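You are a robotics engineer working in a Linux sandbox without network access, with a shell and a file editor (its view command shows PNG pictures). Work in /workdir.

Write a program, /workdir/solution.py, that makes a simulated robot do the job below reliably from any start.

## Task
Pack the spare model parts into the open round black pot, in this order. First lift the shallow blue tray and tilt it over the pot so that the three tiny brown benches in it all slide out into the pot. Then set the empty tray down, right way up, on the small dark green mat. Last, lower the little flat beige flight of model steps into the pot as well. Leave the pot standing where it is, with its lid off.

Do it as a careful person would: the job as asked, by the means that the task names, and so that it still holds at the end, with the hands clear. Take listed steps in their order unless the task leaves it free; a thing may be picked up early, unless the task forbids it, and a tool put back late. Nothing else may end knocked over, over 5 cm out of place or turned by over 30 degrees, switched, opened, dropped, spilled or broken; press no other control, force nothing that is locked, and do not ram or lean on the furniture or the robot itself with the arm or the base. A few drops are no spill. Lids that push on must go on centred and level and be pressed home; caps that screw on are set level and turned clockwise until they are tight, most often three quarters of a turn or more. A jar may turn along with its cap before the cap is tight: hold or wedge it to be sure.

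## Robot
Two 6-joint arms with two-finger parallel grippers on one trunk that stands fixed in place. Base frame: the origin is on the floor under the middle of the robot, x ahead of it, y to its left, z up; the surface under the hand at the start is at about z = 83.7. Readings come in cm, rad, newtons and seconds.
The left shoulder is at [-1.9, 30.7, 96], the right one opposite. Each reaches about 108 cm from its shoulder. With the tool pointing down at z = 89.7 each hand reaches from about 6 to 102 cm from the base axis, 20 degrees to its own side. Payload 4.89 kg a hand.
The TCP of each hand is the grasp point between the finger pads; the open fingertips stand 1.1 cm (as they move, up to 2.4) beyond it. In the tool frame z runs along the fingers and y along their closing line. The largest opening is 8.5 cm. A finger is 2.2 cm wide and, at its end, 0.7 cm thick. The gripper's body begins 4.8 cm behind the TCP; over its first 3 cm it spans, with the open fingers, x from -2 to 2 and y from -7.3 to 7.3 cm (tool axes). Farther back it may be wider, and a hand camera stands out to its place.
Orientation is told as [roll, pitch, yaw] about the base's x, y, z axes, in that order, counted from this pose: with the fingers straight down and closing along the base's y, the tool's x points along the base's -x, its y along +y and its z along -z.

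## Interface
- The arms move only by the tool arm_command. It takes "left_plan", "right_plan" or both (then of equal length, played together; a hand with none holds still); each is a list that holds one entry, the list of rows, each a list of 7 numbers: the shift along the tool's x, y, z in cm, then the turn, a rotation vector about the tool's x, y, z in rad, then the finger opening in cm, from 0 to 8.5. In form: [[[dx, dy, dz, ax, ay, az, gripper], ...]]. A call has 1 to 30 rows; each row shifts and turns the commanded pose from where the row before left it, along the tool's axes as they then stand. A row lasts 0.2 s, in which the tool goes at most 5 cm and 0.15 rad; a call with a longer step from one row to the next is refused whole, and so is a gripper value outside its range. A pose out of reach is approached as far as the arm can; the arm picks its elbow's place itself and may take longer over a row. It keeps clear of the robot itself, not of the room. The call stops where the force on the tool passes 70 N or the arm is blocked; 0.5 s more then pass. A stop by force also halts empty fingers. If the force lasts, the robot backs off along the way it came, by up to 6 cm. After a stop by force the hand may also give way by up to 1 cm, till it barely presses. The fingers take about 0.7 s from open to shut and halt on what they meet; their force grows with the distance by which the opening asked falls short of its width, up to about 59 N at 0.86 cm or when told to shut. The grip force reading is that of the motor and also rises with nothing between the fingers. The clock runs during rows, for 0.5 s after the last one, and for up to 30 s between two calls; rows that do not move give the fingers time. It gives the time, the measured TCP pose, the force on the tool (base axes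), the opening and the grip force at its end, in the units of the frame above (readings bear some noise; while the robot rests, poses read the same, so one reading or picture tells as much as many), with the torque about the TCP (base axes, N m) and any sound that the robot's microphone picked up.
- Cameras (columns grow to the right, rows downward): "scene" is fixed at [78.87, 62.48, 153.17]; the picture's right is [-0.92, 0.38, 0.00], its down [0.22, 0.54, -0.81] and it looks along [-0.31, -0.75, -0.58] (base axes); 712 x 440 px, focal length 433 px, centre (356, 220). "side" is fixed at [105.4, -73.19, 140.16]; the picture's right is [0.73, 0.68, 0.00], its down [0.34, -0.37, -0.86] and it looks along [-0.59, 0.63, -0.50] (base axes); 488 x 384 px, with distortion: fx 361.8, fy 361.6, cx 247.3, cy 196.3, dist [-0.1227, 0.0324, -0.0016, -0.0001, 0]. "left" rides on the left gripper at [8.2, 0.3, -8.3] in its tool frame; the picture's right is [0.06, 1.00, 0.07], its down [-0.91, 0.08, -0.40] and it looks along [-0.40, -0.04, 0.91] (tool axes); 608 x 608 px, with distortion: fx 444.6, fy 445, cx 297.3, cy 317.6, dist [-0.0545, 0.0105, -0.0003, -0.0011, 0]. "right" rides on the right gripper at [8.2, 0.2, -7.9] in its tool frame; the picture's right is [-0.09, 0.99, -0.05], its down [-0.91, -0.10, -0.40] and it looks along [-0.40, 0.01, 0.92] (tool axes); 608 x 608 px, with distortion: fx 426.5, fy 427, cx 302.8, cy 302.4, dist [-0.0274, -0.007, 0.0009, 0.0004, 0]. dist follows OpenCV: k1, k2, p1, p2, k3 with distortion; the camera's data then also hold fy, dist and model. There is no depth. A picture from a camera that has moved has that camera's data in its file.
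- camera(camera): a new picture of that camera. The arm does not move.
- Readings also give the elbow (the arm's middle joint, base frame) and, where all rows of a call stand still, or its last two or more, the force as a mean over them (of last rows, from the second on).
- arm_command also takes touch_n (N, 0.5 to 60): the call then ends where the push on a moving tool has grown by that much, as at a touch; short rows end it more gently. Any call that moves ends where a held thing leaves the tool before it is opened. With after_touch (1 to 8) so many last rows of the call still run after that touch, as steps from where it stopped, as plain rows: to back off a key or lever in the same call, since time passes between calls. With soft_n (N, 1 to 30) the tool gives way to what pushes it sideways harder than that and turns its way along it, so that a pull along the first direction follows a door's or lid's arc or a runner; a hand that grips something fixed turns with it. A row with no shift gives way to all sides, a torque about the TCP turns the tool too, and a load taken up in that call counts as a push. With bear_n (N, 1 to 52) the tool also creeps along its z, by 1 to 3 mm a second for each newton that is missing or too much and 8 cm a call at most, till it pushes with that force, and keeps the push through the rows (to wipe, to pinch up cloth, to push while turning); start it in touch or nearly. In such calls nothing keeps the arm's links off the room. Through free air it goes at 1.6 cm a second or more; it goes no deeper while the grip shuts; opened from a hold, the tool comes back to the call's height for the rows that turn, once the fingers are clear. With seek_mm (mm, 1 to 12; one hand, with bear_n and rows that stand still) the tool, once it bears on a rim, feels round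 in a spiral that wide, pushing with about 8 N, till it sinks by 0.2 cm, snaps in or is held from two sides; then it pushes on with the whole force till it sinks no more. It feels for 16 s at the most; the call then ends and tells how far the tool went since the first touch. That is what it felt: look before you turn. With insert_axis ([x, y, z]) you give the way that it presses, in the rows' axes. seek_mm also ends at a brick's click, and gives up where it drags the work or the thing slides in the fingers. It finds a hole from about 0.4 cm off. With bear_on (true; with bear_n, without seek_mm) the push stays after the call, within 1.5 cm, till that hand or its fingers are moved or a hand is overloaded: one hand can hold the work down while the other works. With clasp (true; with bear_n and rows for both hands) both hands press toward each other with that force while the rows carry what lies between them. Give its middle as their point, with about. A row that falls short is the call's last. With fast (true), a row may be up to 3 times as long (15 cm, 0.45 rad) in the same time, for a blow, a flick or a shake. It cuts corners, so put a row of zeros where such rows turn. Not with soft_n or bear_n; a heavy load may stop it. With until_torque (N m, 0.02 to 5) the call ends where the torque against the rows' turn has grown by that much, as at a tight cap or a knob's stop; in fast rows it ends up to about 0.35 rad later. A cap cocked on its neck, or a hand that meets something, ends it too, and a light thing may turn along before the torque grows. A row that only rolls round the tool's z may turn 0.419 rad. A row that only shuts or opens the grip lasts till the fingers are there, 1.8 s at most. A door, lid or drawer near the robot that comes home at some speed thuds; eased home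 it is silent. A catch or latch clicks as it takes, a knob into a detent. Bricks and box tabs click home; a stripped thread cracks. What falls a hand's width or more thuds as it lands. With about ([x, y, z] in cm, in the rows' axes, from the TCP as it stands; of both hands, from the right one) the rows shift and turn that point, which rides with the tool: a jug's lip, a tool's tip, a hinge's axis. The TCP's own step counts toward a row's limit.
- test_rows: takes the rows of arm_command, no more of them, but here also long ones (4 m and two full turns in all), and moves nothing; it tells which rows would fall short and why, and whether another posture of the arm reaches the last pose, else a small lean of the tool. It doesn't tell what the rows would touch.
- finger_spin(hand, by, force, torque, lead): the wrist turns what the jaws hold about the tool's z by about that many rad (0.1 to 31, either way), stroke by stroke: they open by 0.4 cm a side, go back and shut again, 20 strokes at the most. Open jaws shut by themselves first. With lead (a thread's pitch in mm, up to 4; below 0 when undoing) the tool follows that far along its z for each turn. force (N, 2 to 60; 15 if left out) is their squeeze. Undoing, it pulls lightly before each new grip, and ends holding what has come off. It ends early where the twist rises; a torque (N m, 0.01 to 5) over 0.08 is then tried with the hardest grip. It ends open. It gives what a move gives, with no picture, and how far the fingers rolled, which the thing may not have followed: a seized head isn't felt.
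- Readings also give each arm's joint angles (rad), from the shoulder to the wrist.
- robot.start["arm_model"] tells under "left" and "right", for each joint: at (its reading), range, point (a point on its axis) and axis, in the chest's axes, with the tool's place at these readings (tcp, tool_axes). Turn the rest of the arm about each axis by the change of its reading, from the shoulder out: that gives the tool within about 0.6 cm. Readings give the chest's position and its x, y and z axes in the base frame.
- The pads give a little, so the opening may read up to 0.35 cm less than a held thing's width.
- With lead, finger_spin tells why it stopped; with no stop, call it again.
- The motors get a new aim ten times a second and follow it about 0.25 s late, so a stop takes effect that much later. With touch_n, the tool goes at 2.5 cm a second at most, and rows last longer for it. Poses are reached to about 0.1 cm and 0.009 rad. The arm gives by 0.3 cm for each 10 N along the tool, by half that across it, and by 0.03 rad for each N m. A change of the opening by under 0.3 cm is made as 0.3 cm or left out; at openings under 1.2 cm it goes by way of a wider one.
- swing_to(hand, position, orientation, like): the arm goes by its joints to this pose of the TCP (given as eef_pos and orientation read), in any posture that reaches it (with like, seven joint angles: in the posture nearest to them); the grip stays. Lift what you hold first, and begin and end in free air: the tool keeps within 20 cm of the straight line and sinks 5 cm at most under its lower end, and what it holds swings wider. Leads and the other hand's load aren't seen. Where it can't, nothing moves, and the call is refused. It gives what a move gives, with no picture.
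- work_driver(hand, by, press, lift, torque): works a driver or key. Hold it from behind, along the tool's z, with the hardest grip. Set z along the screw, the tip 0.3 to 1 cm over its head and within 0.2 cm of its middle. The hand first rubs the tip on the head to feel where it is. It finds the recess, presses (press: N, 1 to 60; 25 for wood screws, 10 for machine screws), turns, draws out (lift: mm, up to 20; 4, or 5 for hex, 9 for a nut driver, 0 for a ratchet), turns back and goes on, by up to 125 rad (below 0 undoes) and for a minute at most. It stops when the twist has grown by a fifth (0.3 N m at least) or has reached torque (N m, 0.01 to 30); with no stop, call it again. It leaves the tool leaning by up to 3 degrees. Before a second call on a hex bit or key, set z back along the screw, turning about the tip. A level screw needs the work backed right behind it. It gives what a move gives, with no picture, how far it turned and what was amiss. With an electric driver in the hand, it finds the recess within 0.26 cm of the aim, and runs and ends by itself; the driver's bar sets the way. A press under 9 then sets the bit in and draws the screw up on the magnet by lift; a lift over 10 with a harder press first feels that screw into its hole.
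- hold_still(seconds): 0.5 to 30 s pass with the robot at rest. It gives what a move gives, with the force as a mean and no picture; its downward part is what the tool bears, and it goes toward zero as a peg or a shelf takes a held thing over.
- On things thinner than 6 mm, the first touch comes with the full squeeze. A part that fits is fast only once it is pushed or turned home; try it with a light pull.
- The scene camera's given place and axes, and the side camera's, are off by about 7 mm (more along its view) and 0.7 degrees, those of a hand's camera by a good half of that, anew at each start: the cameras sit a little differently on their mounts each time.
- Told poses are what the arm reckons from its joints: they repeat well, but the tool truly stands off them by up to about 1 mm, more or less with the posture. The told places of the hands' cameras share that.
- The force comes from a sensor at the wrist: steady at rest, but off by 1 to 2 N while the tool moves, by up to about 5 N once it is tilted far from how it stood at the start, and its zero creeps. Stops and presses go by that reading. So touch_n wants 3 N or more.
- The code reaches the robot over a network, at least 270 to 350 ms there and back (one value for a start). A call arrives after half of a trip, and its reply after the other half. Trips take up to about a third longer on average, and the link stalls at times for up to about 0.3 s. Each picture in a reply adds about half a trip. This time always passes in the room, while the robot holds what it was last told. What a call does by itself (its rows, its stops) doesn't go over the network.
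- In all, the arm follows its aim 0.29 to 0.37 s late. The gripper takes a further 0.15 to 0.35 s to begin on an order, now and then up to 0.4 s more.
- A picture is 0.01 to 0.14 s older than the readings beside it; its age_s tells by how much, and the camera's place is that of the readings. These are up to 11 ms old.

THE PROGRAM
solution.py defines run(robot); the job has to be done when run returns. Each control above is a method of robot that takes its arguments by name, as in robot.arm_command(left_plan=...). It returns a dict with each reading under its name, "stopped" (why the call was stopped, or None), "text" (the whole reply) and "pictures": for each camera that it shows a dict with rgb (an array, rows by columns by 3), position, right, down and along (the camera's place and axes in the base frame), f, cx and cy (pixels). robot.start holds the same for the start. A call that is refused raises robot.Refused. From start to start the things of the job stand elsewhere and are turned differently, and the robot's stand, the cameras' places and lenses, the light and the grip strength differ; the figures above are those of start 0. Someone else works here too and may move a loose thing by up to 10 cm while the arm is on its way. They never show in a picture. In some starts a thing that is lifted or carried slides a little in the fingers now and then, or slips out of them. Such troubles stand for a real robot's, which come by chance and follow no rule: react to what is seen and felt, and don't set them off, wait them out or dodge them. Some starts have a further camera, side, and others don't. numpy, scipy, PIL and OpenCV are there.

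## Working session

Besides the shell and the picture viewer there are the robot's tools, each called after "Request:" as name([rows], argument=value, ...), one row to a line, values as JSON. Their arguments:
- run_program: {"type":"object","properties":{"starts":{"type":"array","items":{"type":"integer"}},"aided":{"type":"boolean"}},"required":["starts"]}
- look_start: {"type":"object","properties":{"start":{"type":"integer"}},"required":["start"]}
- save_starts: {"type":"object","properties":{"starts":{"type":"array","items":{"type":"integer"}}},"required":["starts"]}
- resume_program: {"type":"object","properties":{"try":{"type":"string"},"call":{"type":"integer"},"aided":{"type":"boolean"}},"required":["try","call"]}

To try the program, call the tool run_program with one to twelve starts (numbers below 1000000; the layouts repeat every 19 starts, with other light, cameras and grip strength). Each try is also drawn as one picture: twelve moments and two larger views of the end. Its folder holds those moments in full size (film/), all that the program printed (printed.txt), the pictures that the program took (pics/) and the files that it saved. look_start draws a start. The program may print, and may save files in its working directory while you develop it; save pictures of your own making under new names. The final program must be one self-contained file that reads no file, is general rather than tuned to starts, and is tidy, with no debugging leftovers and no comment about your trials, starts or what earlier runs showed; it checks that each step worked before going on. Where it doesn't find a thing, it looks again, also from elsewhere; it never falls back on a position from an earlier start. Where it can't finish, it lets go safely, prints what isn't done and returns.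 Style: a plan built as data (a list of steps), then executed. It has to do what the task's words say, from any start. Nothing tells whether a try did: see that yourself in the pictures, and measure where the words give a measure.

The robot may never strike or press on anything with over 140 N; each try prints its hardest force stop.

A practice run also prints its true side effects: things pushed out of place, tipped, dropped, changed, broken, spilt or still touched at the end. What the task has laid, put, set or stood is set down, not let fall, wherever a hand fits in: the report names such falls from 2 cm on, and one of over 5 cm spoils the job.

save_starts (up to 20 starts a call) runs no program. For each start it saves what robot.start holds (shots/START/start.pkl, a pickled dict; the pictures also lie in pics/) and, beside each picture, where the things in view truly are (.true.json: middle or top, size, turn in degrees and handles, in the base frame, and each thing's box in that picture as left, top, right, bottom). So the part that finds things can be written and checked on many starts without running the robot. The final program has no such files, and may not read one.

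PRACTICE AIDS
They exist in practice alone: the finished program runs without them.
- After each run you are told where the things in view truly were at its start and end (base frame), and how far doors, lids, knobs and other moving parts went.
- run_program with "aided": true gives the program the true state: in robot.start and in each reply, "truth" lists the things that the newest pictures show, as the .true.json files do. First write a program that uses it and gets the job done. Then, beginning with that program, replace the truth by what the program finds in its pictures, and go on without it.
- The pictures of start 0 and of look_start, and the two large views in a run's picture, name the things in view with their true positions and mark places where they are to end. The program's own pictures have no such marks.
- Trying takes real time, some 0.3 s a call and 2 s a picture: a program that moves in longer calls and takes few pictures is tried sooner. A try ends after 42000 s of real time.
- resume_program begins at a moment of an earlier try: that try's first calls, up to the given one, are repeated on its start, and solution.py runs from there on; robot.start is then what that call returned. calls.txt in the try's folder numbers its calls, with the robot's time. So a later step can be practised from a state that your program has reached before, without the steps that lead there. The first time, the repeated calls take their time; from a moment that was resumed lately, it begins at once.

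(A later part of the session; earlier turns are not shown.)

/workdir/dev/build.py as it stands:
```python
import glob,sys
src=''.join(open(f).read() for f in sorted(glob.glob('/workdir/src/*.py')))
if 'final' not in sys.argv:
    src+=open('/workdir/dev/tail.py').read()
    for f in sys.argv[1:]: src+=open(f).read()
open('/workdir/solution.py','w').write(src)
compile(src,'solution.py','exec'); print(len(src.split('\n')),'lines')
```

```bash
cd /workdir && for r in 027_start42 026_start42 024_start41 025_start48; do grep -E ' table|^  pot' runs/$r/log.txt | tr '\n' ' ' | cut -c1-100; grep -v ' pic ' runs/$r/log.txt | grep -B8 '== check the result' | sed -E 's/e?f?t? hand.*/TOUCH/' | grep left | head -6 | cut -c1-110; done;  grep -v ' pic ' runs/027_start42/log.txt | sed -n '/PRINT lower.*injected/,$p' | grep -m2 'steps p' | cut -c1-100
```

```text
 table 84.22   pot p[ 58.46 -23.86  87.89] yaw 0.0 tilt 0.0 size[11.69 11.69  7.34] sup 0.89 fill 0.
   [156] t278 left 2 [ 58.88 -24.69  98.08] [  0. -33. -44.] F [ 0.5 -0.4  0.2] gap 4.32  
   [157] t284 left 27 [ 58.97 -24.71  90.26] [  0. -33. -44.] F [ 0.3 -0.3  1.4] gap 4.32 TOUCH
   [158] t286 left 13 [ 59.02 -24.83  90.14] [ -0. -30. -44.] F [ 0.5 -0.3  1.4] gap 4.32 TOUCH
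   [159] t288 left 4 [ 59.04 -24.83  90.15] [ -0. -30. -43.] F [0.4 0.  0.4] gap 4.8  
   [160] t290 left 5 [ 59.01 -24.8   93.15] [ -0. -30. -43.] F [ 0.6 -0.3  0.4] gap 4.8  
   [161] t293 left 7 [ 59.05 -24.84 101.19] [ -0. -30. -43.] F [ 0.3 -0.5  0.5] gap 4.8  
 table 84.24   pot p[ 58.45 -23.86  87.89] yaw 0.0 tilt 0.0 size[11.7 11.7  7.3] sup 0.89 fill 0.83 
   [188] t366 left 2 [ 59.73 -24.96  98.2 ] [  0. -33. -44.] F [ 0.  -1.2  1. ] gap 4.27  
   [189] t371 left 27 [ 59.61 -24.93  91.08] [ -0. -33. -43.] F [0.1 0.2 2.1] gap 4.27 TOUCH
   [190] t373 left 6 [ 59.6  -24.92  91.07] [ -0. -33. -43.] F [ 0.7 -0.2  2.1] gap 4.27 TOUCH
   [191] t376 left 12 [ 60.11 -25.35  90.19] [ -0. -21. -43.] F [0.1 0.3 0.1] gap 4.27  
   [192] t378 left 9 [ 60.12 -25.35  90.15] [ -0. -21. -43.] F [0.8 0.1 1.7] gap 4.27 TOUCH
   [193] t380 left 4 [ 60.12 -25.35  90.16] [ -0. -21. -43.] F [ 0.5 -0.1  0.6] gap 4.68  
 table 84.22   pot p[ 58.63 -10.82  87.71] yaw 0.0 tilt 0.0 size[11.76 11.76  6.98] sup 0.95 fill 0.
   [93] t157 left 2 [ 59.5  -11.51  97.6 ] [  0. -30. -37.] F [-3.   0.2  1.3] gap 4.29  
   [94] t163 left 26 [ 59.45 -11.44  90.56] [  0. -30. -37.] F [-2.6 -0.2  3. ] gap 4.29 TOUCH
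   [95] t164 left 6 [ 59.43 -11.44  90.55] [  0. -30. -37.] F [-2.6  0.1  3. ] gap 4.29 TOUCH
   [96] t167 left 12 [ 59.86 -11.83  89.54] [  0. -18. -37.] F [-1.4  0.   0.3] gap 4.29  
   [97] t169 left 7 [ 59.87 -11.82  89.53] [  0. -18. -37.] F [-1.5  0.   0.9] gap 4.29 TOUCH
   [98] t171 left 4 [ 59.86 -11.83  89.53] [  0. -18. -37.] F [-1.5  0.1  0.2] gap 4.77  
 table 86.63   pot p[ 65.88 -15.35  90.15] yaw 0.0 tilt 0.0 size[11.81 11.81  7.03] sup 0.94 fill 1.
   [116] t190 left 2 [ 66.75 -16.05 100.03] [  0. -30. -36.] F [-1.3 -0.1  0.8] gap 4.32  
   [117] t196 left 26 [ 66.69 -16.02  92.52] [ -0. -30. -35.] F [-2.  -1.   2.4] gap 4.32 TOUCH
   [118] t199 left 12 [ 66.87 -16.23  92.27] [  0. -24. -36.] F [-1.4 -0.6  1.4] gap 4.32 TOUCH
   [119] t201 left 4 [ 66.84 -16.14  92.27] [ -0. -23. -36.] F [-0.9 -0.4  0.3] gap 4.8  
   [120] t203 left 5 [ 66.83 -16.18  95.31] [ -0. -23. -36.] F [-0.8 -0.3  0.3] gap 4.8  
   [121] t205 left 7 [ 66.82 -16.18 103.52] [ -0. -23. -36.] F [-1.  -0.4  0. ] gap 4.8  
 update True steps p[ 64.98 -11.57  84.96] yaw 0.2 tilt 0.0 size[7.26 4.26 1.47] sup 0.98 fill 1.00 
 update True steps p[ 64.9  -11.52  84.96] yaw 0.3 tilt 0.0 size[7.26 4.26 1.47] sup 0.95 fill 0.99 
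```

```bash
cd /workdir && python3 dev/build.py && wc -l solution.py src/*.py
```

```text
1649 lines
  1648 solution.py
   139 src/a_geometry.py
   163 src/b_view.py
   291 src/c_things.py
   240 src/d_robot.py
   179 src/e_scene.py
   574 src/f_job.py
  3234 total
```

```bash
cd /workdir && cat src/a_geometry.py src/b_view.py src/c_things.py
```

```text
"""Pour the benches from the tray into the pot, put the tray on the mat, lower the steps into the pot.

Lengths are in cm in the base frame; angles are in degrees unless a name says otherwise.
"""
import copy
import itertools
from collections.abc import Callable
from contextlib import suppress
from dataclasses import dataclass, replace

import cv2
import numpy as np
from scipy.optimize import least_squares
from scipy.spatial.transform import Rotation

UP = np.array([0.0, 0.0, 1.0])
HANDS = ("left", "right")
SIDE = {"left": 1, "right": -1}
OTHER = {"left": "right", "right": "left"}
WIDE_OPEN = 8.5
PAD_HALF_WIDTH = 1.1


# ------------------------------------------------------------------------------------ geometry

def turn(axis, angle):
    axis = np.asarray(axis, float)
    return Rotation.from_rotvec(axis / np.linalg.norm(axis) * np.radians(angle)).as_matrix()


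def direction(heading):
    return turn(UP, heading)[:, 0]


def heading_of(vector):
    return float(np.degrees(np.arctan2(vector[1], vector[0])))


def wrap(angle, period=360.0):
    return (angle + period / 2) % period - period / 2


def flat_distance(a, b):
    return float(np.hypot(a[0] - b[0], a[1] - b[1]))


def at_height(point, z):
    return np.array([point[0], point[1], z], float)


@dataclass(frozen=True, eq=False)
class Pose:
    p: np.ndarray
    R: np.ndarray

    def __matmul__(self, other):
        return Pose(self.p + self.R @ other.p, self.R @ other.R)

    def inverse(self):
        return Pose(-self.R.T @ self.p, self.R.T)

    def place(self, points):
        return np.asarray(points, float) @ self.R.T + self.p

    def shifted(self, by):
        return Pose(self.p + by, self.R)

    def raised(self, by):
        return self.shifted(by * UP)

    def at_height(self, z):
        return Pose(at_height(self.p, z), self.R)

    def apart(self, other):
        """Distance and angle to another pose."""
        angle = Rotation.from_matrix(self.R.T @ other.R).magnitude()
        return float(np.linalg.norm(self.p - other.p)), float(np.degrees(angle))

    def near(self, other, distance, angle):
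        shift, twist = self.apart(other)
        return shift <= distance and twist <= angle

    def over(self, other):
        return self.near(other.at_height(self.p[2]), 1.5, 10.0)

    @property
    def yaw(self):
        return heading_of(self.R[:, 0])

    @property
    def tilt(self):
        return float(np.degrees(np.arccos(np.clip(self.R[2, 2], -1, 1))))


def tool_axes(heading, lean=0.0):
    """Fingers down and leaning toward `heading`; the hand's camera trails behind them."""
    return turn(UP, heading) @ turn([0, 1, 0], -lean) @ np.diag([-1.0, 1.0, -1.0])


def tool_heading(pose):
    return wrap(heading_of(pose.R[:, 1]) - 90)


def tip_reach(opening):
    """How far the fingertips stand beyond the TCP."""
    return float(np.sqrt(5.75 ** 2 - (opening / 2 - 0.55) ** 2) - 3.3)


def corners(xs, ys, zs):
    return np.array(list(itertools.product(xs, ys, zs)), float)


def ring(radius, z, count=36):
    a = np.linspace(0, 2 * np.pi, count, endpoint=False)
    return np.stack([radius * np.cos(a), radius * np.sin(a), np.full(count, z)], 1)


def finger_ends(opening):
    """The pads and what backs them, as convex pieces in the tool frame."""
    half, tip = opening / 2, tip_reach(opening)
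    return [corners((-width, width), (s * half, s * (half + thickness)), (tip - 4, tip - short))
            for s in (1, -1) for width, thickness, short in ((1.15, 0.8, 0), (0.9, 1.4, 0.5))]


def hand_parts(opening):
    """Convex pieces of the fingers, their linkage and the palm, in the tool frame."""
    half, tip = opening / 2, tip_reach(opening)
    linkages = [np.vstack([corners((-1.5, 1.5), (s * half, s * (half + 1.6)), (tip - 3.7,)),
                           corners((-2, 2), (s * half, s * (half + 3.2)), (tip - 4.4,)),
                           corners((-2, 2), (s * 1.0, s * 7.0), (-8,))]) for s in (1, -1)]
    return [*finger_ends(opening), *linkages, corners((-2, 2), (-4.2, 4.2), (-9, -4.8))]


def hand_points(opening):
    """Points spread through the hand and its camera."""
    parts = [*hand_parts(opening), corners((6.7, 10.2), (-2.2, 2.2), (-11.5, -8.2))]
    return np.array([a + t * (b - a) for part in parts for a, b in itertools.permutations(part, 2) for t in (0, 0.35)])


# ------------------------------------------------------------------------------------ pictures

class View:
    """One picture, the pose of its camera, and the pixels that the robot does not hide."""

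    def __init__(self, name, picture):
        self.name = name
        self.rgb = np.ascontiguousarray(picture["rgb"], np.uint8)
        axes = np.array([picture["right"], picture["down"], picture["along"]], float).T
        self.told = Pose(np.array(picture["position"], float), Rotation.from_matrix(axes).as_matrix())
        self.pose = self.told
        self.f = float(picture["f"])
        self.K = np.array([[self.f, 0, picture["cx"] - 0.5],
                           [0, picture.get("fy", self.f), picture["cy"] - 0.5], [0, 0, 1]], float)
        self.dist = np.array(picture.get("dist", np.zeros(5)), float)
        self.free = np.zeros(self.rgb.shape[:2], np.uint8)
        self.free[3:-3, 3:-3] = 1
        self.smooth = cv2.GaussianBlur(self.rgb.astype(np.float32), (0, 0), 0.8)
        self.maps = {}

    def project(self, points):
        c = (np.asarray(points, float) - self.pose.p) @ self.pose.R
        depth = np.maximum(c[..., 2], 0.5)
        x, y = c[..., 0] / depth, c[..., 1] / depth
        k1, k2, p1, p2, k3 = self.dist
        inside = x * x + y * y < 2.0
        r = np.minimum(x * x + y * y, 2.0)
        k = 1 + k1 * r + k2 * r ** 2 + k3 * r ** 3
        u = x * k + inside * (2 * p1 * x * y + p2 * (r + 2 * x * x))
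        v = y * k + inside * (p1 * (r + 2 * y * y) + 2 * p2 * x * y)
        return np.stack([self.K[0, 2] + self.K[0, 0] * u, self.K[1, 2] + self.K[1, 1] * v], -1)

    def rays(self, pixels):
        """Unit rays through pixels, in the camera's axes."""
        xy = cv2.undistortPoints(np.asarray(pixels, float).reshape(-1, 1, 2), self.K, self.dist)[:, 0]
        rays = np.column_stack([xy, np.ones(len(xy))])
        return rays / np.linalg.norm(rays, axis=1, keepdims=True)

    def on_plane(self, pixels, z):
        rays = self.rays(pixels) @ self.pose.R.T
        return self.pose.p + rays * ((z - self.pose.p[2]) / np.minimum(rays[:, 2], -1e-3))[:, None]

    def scale(self, point):
        """Pixels to the cm at a point."""
        return self.f / max(float((point - self.pose.p) @ self.pose.R[:, 2]), 3.0)

    def hull(self, points):
        pixels = self.project(points)
        return pixels[cv2.convexHull(pixels.astype(np.float32), returnPoints=False)[:, 0]]

    def silhouette(self, points, grow=0):
        mask = np.zeros_like(self.free)
        if ((points - self.pose.p) @ self.pose.R[:, 2]).max() > 1:
            outline = np.round(self.hull(points)).astype(np.int32)
            cv2.fillConvexPoly(mask, outline, 1)
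            if grow:
                cv2.polylines(mask, [outline], True, 1, 2 * int(grow))
        return mask

    def hide(self, points, grow=0):
        self.free = self.free & (1 - self.silhouette(points, grow))

    def without(self, things):
        """The same view with these things hidden as well."""
        view = copy.copy(self)
        for thing in things:
            view.hide(thing.points(), min(4 + 0.3 * self.scale(thing.middle), 20))
        return view

    def sees(self, points):
        ahead = (np.asarray(points, float) - self.pose.p) @ self.pose.R[:, 2] > 2
        return ahead & (sample(self.free, self.project(points), cv2.INTER_NEAREST) > 0)


def sample(image, pixels, method=cv2.INTER_LINEAR):
    grid = np.asarray(pixels, np.float32)
    if grid.ndim == 3:
        return cv2.remap(image, grid, None, method)
    return cv2.remap(image, grid.reshape(1, -1, 2), None, method)[0]


def tints(rgb):
    """Brightness, and how yellow (against blue) and how red (against green) colours are."""
    r, g, b = (np.asarray(rgb, np.float32)[..., i] + 4 for i in range(3))
    return (r + g + b) / 3, (r + g - 2 * b) / (r + g + 2 * b), (r - g) / (r + g)


def wood_mask(view):
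    light, yellow, red = tints(cv2.GaussianBlur(view.rgb, (0, 0), 1.0))
    return (yellow > 0.27) & (red > -0.1) & (red < 0.33) & (light > 35) & (view.free > 0)


# ---------------------------------------------------------------------------- self-calibration

def cross_rays(origin_a, ray_a, origin_b, ray_b):
    """Where pairs of rays meet, the angle (rad) by which they miss, and the sine between them."""
    normal = np.cross(ray_a, ray_b)
    sine = np.maximum(np.linalg.norm(normal, axis=1), 1e-6)
    base = origin_b - origin_a
    ta = np.sum(np.cross(base, ray_b) * normal, 1) / sine ** 2
    tb = np.sum(np.cross(base, ray_a) * normal, 1) / sine ** 2
    points = (origin_a + ray_a * ta[:, None] + origin_b + ray_b * tb[:, None]) / 2
    miss = normal @ base / sine / np.maximum(np.hypot(ta, tb), 1.0)
    return points, np.where(np.minimum(ta, tb) > 8, miss, 1.0), sine


def match_views(views):
    """Features seen in two views each, as (view, pixels, view, pixels), that fit the told poses."""
    sift = cv2.SIFT_create(nfeatures=2500, contrastThreshold=0.012, enable_precise_upscale=True)
    found = []
    for view in views:
        keys, codes = sift.detectAndCompute(cv2.cvtColor(view.rgb, cv2.COLOR_RGB2GRAY), view.free)
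        if len(keys) > 10:
            found.append((view, np.array([k.pt for k in keys]), codes))
    pairs = []
    for (a, pixels_a, codes_a), (b, pixels_b, codes_b) in itertools.combinations(found, 2):
        best = [m for m, n in cv2.BFMatcher().knnMatch(codes_a, codes_b, k=2) if m.distance < 0.8 * n.distance]
        if not best:
            continue
        pa, pb = pixels_a[[m.queryIdx for m in best]], pixels_b[[m.trainIdx for m in best]]
        _, miss, sine = cross_rays(a.told.p, a.rays(pa) @ a.told.R.T, b.told.p, b.rays(pb) @ b.told.R.T)
        keep = (np.abs(miss) < 0.035) & (sine > 0.08)
        if keep.any():
            pairs.append((a, pa[keep], b, pb[keep]))
    return pairs


def calibrate(pairs):
    """How each hand's camera truly sits: the correction that makes the matched rays meet."""
    rays = [(a, a.rays(pa), b, b.rays(pb)) for a, pa, b, pb in pairs]
    usual = np.tile([0.3, 0.3, 0.4, 0.006, 0.006, 0.006], 2)

    def corrections(x):
        return {hand: Pose(v[:3], Rotation.from_rotvec(v[3:]).as_matrix())
                for hand, v in zip(HANDS, (x * usual).reshape(2, 6))}

    def misses(x):
        fix, out = corrections(x), [0.5 * x]
        for a, ra, b, rb in rays:
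            A, B = a.told @ fix[a.name], b.told @ fix[b.name]
            out.append(a.f * cross_rays(A.p, ra @ A.R.T, B.p, rb @ B.R.T)[1])
        return np.concatenate(out)

    x = np.zeros(12)
    for tolerance in (4.0, 1.5, 0.6):
        x = least_squares(misses, x, loss="cauchy", f_scale=tolerance, max_nfev=25).x
    return corrections(x)


def table_height(pairs):
    """The height shared by most of the features that lie amid bare wood; None if too few do."""
    heights = [np.zeros(0)]
    amid = {a: cv2.blur(wood_mask(a).astype(np.float32), (25, 25)) for a in {pair[0] for pair in pairs}}
    for a, pa, b, pb in pairs:
        points, miss, sine = cross_rays(a.pose.p, a.rays(pa) @ a.pose.R.T, b.pose.p, b.rays(pb) @ b.pose.R.T)
        heights.append(points[(np.abs(miss) * a.f < 1.0) & (sine > 0.25) & (sample(amid[a], pa) > 0.8), 2])
    heights = np.concatenate(heights)
    together = np.abs(heights[:, None] - heights) < 0.3
    if len(heights) == 0 or together.sum(1).max() < 10:
        return None
    return float(np.median(heights[together[together.sum(1).argmax()]]))


# -------------------------------------------------------------------------------------- things

def grey_gains(views):
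    """Channel gains that take a camera's colour cast out, judged by the greyish parts of its pictures."""
    pixels = np.vstack([view.rgb[::4, ::4][view.free[::4, ::4] > 0] for view in views]).astype(np.float32)
    light, yellow, red = tints(pixels)
    grey = pixels[(np.abs(yellow) < 0.15) & (np.abs(red) < 0.12) & (light > 30) & (light < 235)]
    if len(grey) < 200:
        return np.ones(3, np.float32)
    return 1 / np.median(grey / grey.mean(1, keepdims=True), axis=0)


def ramp(value, zero, one):
    return np.clip((value - zero) / (one - zero), 0, 1)


def colour_maps(view, gains):
    """For each colour of interest, how much each pixel looks like it (0 to 1)."""
    rgb = cv2.GaussianBlur(view.rgb.astype(np.float32), (0, 0), 1.0) * gains
    light, yellow, red = tints(rgb)
    chroma = (rgb[..., 0] + rgb[..., 1]) / 2 - rgb[..., 2]
    wood = wood_mask(view)
    wood_light, wood_chroma, wood_yellow, wood_red = 105, 100, 0.55, 0.15
    if wood.sum() > 3000:
        wood_light, wood_chroma, wood_yellow, wood_red = (np.median(of[wood]) for of in (light, chroma, yellow, red))
    light = light / wood_light
    blue = ramp((rgb[..., 2] - rgb[..., 1]) / (rgb[..., 2] + rgb[..., 1] + 8), 0.06, 0.11) * ramp(yellow, -0.07, -0.12)
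    green = ramp(red, -0.025, -0.06)
    maps = {
        "blue": blue * ramp(light, 0.2, 0.3),
        "black": ramp(chroma / wood_chroma, 0.42, 0.24) * ramp(light, 0.9, 0.6) * (1 - blue) * ramp(red, -0.1, -0.05),
        "green": green * ramp(yellow, -0.075, -0.035) * ramp(yellow, 0.4, 0.3) * ramp(light, 1.15, 0.8)
        * ramp(light, 0.17, 0.25),
        "pale": ramp(yellow, -0.04, -0.02) * ramp(light, 0.35, 0.45),
        "beige": ramp(yellow, 0.005, 0.04) * ramp(yellow, 0.29, 0.21) * ramp(red, 0.0, 0.018) * ramp(red, 0.12, 0.085)
        * ramp(light, 0.45, 0.65),
        "brown": ramp(red, 0.05, 0.11) * ramp(light, 0.88, 0.7)
        * ramp((yellow - red) / max(wood_yellow - wood_red, 0.25), 0.6, 0.4),
        "wood": ramp(yellow / wood_yellow, 0.45, 0.65) * ramp(light, 0.28, 0.42) * ramp(red, -0.1, -0.06),
    }
    return {name: image.astype(np.float32) for name, image in maps.items()}


def revolved(*profile):
    return np.vstack([ring(radius, z, 48) for radius, z in profile])


def rounded_box(radius, aspect, *profile):
    """Outline of a box with rounded corners; the profile lists (inset, height)."""
    a = np.radians(np.concatenate([np.linspace(q, q + 90, 6) for q in (0, 90, 180, 270)]))
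    sx, sy = np.repeat([1, -1, -1, 1], 6), np.repeat([1, 1, -1, -1], 6)
    return np.vstack([np.stack([sx * (0.5 - radius) + (radius - inset) * np.cos(a),
                                sy * (0.5 - radius * aspect) + (radius - inset) * aspect * np.sin(a),
                                np.full(len(a), z)], 1) for inset, z in profile])


def extruded(*section):
    return np.array([(x, y, z) for x in (-0.5, 0.5) for y, z in section])


@dataclass(frozen=True, eq=False)
class Kind:
    """A colour, a convex shape within a unit box, and the rough size from which measuring starts.

    `symmetry` is the turn after which it looks the same (0 if round); fittings may stand out by `fringe`.
    """
    name: str
    colour: str
    size: tuple
    shape: np.ndarray
    symmetry: int
    least_fill: float = 0.55
    fringe: float = 0.0
    likely: float = 1.0


TRAY = Kind("tray", "blue", (13.2, 9.1, 2.55),
            rounded_box(0.07, 1.45, (0.025, 0), (0.003, 0.15), (0, 0.95), (0.008, 1)), 180)
POT = Kind("pot", "black", (11.2, 11.2, 6.8),
           revolved((0.42, 0), (0.48, 0.17), (0.5, 0.4), (0.49, 0.6), (0.447, 1)), 0, least_fill=0.35, fringe=2.5)
LID = Kind("lid", "black", (11.2, 11.2, 3.8), revolved((0.5, 0), (0.5, 0.45), (0.35, 0.85), (0.15, 1)), 0)
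MAT = Kind("mat", "green", (23.3, 11.5, 0.4), corners((-0.5, 0.5), (-0.5, 0.5), (0.5, 1)), 180)
STEPS = Kind("steps", "beige", (7.1, 4.05, 1.2),
             extruded((-0.5, 0), (-0.5, 1), (-0.2, 1), (0.5, 0.25), (0.5, 0)), 360)
STEPS_ON_BACK = Kind("steps", "beige", (7.1, 1.2, 4.05),
                     extruded((-0.5, 0), (-0.5, 1), (-0.25, 1), (0.5, 0.3), (0.5, 0)), 360, likely=0.8)
BENCH = Kind("bench", "brown", (2.8, 0.95, 0.95), corners((-0.5, 0.5), (-0.5, 0.5), (0, 1)), 180, least_fill=0.4)
POSTURES = {STEPS: (STEPS, STEPS_ON_BACK)}


@dataclass(frozen=True, eq=False)
class Thing:
    """`pose` is the middle of its underside. `support` is the share of its visible outline that the
    pictures bear out, `fill` the share of its inside that has its colour, `seen` how much is in view."""
    kind: Kind
    pose: Pose
    size: np.ndarray
    held: bool = False
    support: float = 0.0
    fill: float = 0.0
    seen: float = 0.0

    def points(self, unit=None):
        return self.pose.place((self.kind.shape if unit is None else unit) * self.size)

    def at(self, pose):
        return replace(self, pose=pose).points()

    def distance(self, points):
        """From points to the box, or for a round thing the cylinder, that holds it; below 0 inside."""
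        beyond = np.abs(self.pose.inverse().place(points) - self.size[2] / 2 * UP)
        if not self.kind.symmetry:
            beyond[:, 0], beyond[:, 1] = np.hypot(beyond[:, 0], beyond[:, 1]), 0
        beyond -= self.size / 2
        return np.linalg.norm(np.maximum(beyond, 0), axis=1) + np.minimum(beyond.max(1), 0)

    @property
    def middle(self):
        return self.pose.place([0, 0, self.size[2] / 2])

    @property
    def top(self):
        return self.pose.place([0, 0, self.size[2]])

    @property
    def score(self):
        return self.kind.likely * self.support * self.fill * min(1.0, self.seen / 0.4)

    @property
    def sure(self):
        return self.support > 0.5 and self.fill > self.kind.least_fill and self.seen > 0.25


def outline_edges(thing, view, reach, count=100):
    """Walk round the thing's outline and look sideways, `reach` cm far, for the edge of its colour.

    Gives the unit points walked that are in view, their normals, the edges' pixels and their strengths.
    """
    shape, pixels = thing.kind.shape, view.project(thing.points())
    order = cv2.convexHull(pixels.astype(np.float32), returnPoints=False)[:, 0]
    a, b = order, np.roll(order, -1)
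    sides = pixels[b] - pixels[a]
    lengths = np.maximum(np.linalg.norm(sides, axis=1), 1e-6)
    ends = np.cumsum(lengths)
    walked = (np.arange(count) + 0.5) * ends[-1] / count
    side = np.searchsorted(ends, walked)
    share = 1 - (ends[side] - walked) / lengths[side]
    unit = shape[a[side]] + share[:, None] * (shape[b[side]] - shape[a[side]])
    normals = (sides[:, ::-1] * [1, -1] / lengths[:, None])[side]
    start = view.project(thing.points(unit))

    guard = 3
    span = int(np.clip(reach * view.scale(thing.middle), 3, 80))
    offsets = np.arange(-span - guard, span + guard + 1)
    grid = start[:, None] + offsets[:, None] * normals[:, None]
    free = sample(view.free, grid, cv2.INTER_NEAREST)
    colour, wood = sample(view.maps[thing.kind.colour], grid), sample(view.maps["wood"], grid)
    inner, outer = np.s_[:, :-2 * guard], np.s_[:, 2 * guard:]
    slope = np.linalg.norm(np.gradient(sample(view.smooth, grid), axis=1), axis=2)[:, guard:-guard]
    colour_ends, wood_begins = colour[inner] * (1 - 0.8 * colour[outer]), (1 - wood[inner]) * wood[outer]
    likely = colour_ends if thing.held else np.maximum(0.6 * colour_ends, 1.4 * wood_begins)
    response = slope * free[inner] * free[outer] * likely
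    offsets = offsets[guard:-guard]
    peak = (np.sqrt(response) * np.exp(-0.4 * (offsets / span) ** 2))[:, 1:-1].argmax(1) + 1
    before, at, after = (slope[np.arange(count), peak + i] for i in (-1, 0, 1))
    fine = np.clip((after - before) / np.maximum(2 * (2 * at - before - after), 1e-3), -1, 1)
    edges = start + (offsets[peak] + fine)[:, None] * normals
    shown = view.sees(thing.points(unit)) & (free[:, span] > 0) & (free[:, span + 2 * guard] > 0)
    return unit[shown], normals[shown], edges[shown], response[np.arange(count), peak][shown]


EDGE_STRENGTH = 2.5
SIZE_SPREAD = (0.22, 0.22, 0.4)
RESTING = (3, 3, 0, 0, 0, 20, 0, 0, 0)
UNMEASURED = (3, 3, 0, 0, 0, 20, 0.1, 0.1, 0.06)
REMEASURED = (1, 1, 0, 0, 0, 10, 0.03, 0.03, 0)
PINCHED = (1, 0, 1, 0, 8, 0, 0, 0, 0)


def judged(thing, views):
    """The thing with its support, fill and seen as these views give them."""
    hits, fills = [np.zeros(0)], [np.zeros(0)]
    core = thing.middle + 0.85 * (thing.points() - thing.middle)
    for view in views:
        unit, normals, edges, strength = outline_edges(thing, view, 0.25)
        miss = np.abs(np.sum((view.project(thing.points(unit)) - edges) * normals, 1))
        miss /= 1.2 + 0.1 * view.scale(thing.middle)
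        hits.append((strength > EDGE_STRENGTH) * (miss < 1) * (1 - 0.1 * miss))
        fills.append(view.maps[thing.kind.colour][(view.silhouette(core) & view.free) > 0])
    hits, fills = np.concatenate(hits), np.concatenate(fills)
    return replace(thing, support=hits.sum() / max(len(hits), 1), fill=fills.sum() / max(len(fills), 1),
                   seen=len(hits) / 100)


def fit(thing, views, freedom, frame=None, reaches=(1.4, 0.8, 0.4, 0.25)):
    """Move and size a thing until its outline lies on the edges in the views.

    `freedom` gives how far it may be expected to shift along and turn about the axes of `frame`
    (its own if left out), and by what share its length, width and height may differ.
    """
    first, frame = thing, frame or thing.pose
    freedom = np.array(freedom, float)
    if not thing.kind.symmetry:
        freedom[[5, 7]] = 0
    free = freedom > 0

    def varied(x):
        v = np.zeros(9)
        v[free] = x * freedom[free]
        if not first.kind.symmetry:
            v[7] = v[6]
        v[8] += (v[6] + v[7]) / 2
        change = Pose(v[:3], Rotation.from_rotvec(np.radians(v[3:6])).as_matrix())
        return replace(first, pose=frame @ change @ frame.inverse() @ first.pose, size=first.size * np.exp(v[6:]))

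    def misses(x, found):
        moved, out = varied(x), [0.03 * x]
        for view, unit, normals, edges, weight in found:
            out.append(weight * np.sum((view.project(moved.points(unit)) - edges) * normals, 1))
        return np.concatenate(out)

    x = np.zeros(free.sum())
    views = [view for view in views if view.sees(thing.points()).any() or view.sees(thing.middle[None])[0]]
    for reach in reaches:
        found = []
        for view in views:
            unit, normals, edges, strength = outline_edges(thing, view, reach)
            weight = np.sqrt(ramp(strength, 1.5, 10)) / min(view.scale(thing.middle), 25)
            found.append((view, unit, normals, edges, weight))
        x = least_squares(misses, x, args=(found,), loss="cauchy", f_scale=reach / 4, max_nfev=12).x
        thing = varied(x)
    return judged(thing, views)


def fit_either_way(thing, views, freedom):
    """Like fit, but a lopsided thing is also tried the other way round."""
    ways = [thing.pose @ Pose(np.zeros(3), turn(UP, yaw)) for yaw in range(0, max(thing.kind.symmetry, 1), 180)]
    return max((fit(replace(thing, pose=way), views, freedom) for way in ways), key=lambda fitted: fitted.score)


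class Chart:
    """A level plane as the views show it, cell by cell."""
    CELL = 0.35

    def __init__(self, centre, extent):
        x, y = (centre[i] + np.arange(-extent[i], extent[i], self.CELL) for i in range(2))
        self.points = np.stack(np.broadcast_arrays(x[:, None], y[None, :], centre[2]), -1)

    def of(self, colour, views):
        """The mean of a colour over the views, and where any of them sees the plane."""
        total, count = np.zeros((2, *self.points.shape[:2]), np.float32)
        for view in views:
            shown = view.sees(self.points)
            total += shown * sample(view.maps[colour], view.project(self.points))
            count += shown
        return total / np.maximum(count, 1), count > 0


def candidates(kind, size, views, centre, extent, most):
    """Poses on the plane through `centre` at which a patch of the thing's colour and size stands out."""
    chart = Chart(centre + UP * size[2] / 2, extent)
    colour, _ = chart.of(kind.colour, views)
    cells = int((np.hypot(size[0], size[1]) / 2 + 3) / Chart.CELL)
    x, y = np.mgrid[-cells:cells + 1, -cells:cells + 1] * Chart.CELL
    yaws = np.arange(-90, 90, 7.5) if kind.symmetry else np.zeros(1)
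    scores = []
    for yaw in yaws:
        c, s, _ = direction(yaw)
        if kind.symmetry:
            outside = np.maximum(np.abs(c * x + s * y) - size[0] / 2, np.abs(c * y - s * x) - size[1] / 2)
        else:
            outside = np.hypot(x, y) - size[0] / 2
        core, band = outside < -0.04 * size[1], (outside > 0.04 * size[0] + 0.1 * size[2]) & (outside < 2)
        scores.append(cv2.filter2D(colour, -1, (core / core.sum() - band / band.sum()).astype(np.float32)))
    score, best_yaw = np.max(scores, 0), yaws[np.argmax(scores, 0)]
    poses = []
    while len(poses) < most and score.max() > 0.25:
        cell = np.unravel_index(score.argmax(), score.shape)
        poses.append(Pose(at_height(chart.points[cell], centre[2]), turn(UP, best_yaw[cell])))
        score[np.linalg.norm(chart.points - chart.points[cell], axis=2) < 0.7 * size[0]] = 0
    return poses


def search(kind, views, centre, extent, size=None, most=3):
    """Everything that passes for this kind round `centre`; its size is measured unless given."""
    guess = np.array(kind.size if size is None else size, float)
    fits = [fit_either_way(Thing(kind, pose, guess), views, UNMEASURED if size is None else RESTING)
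            for pose in candidates(kind, guess, views, centre, extent, most)]
    return [thing for thing in fits if thing.sure and np.all(np.abs(np.log(thing.size / guess)) < SIZE_SPREAD)]
```

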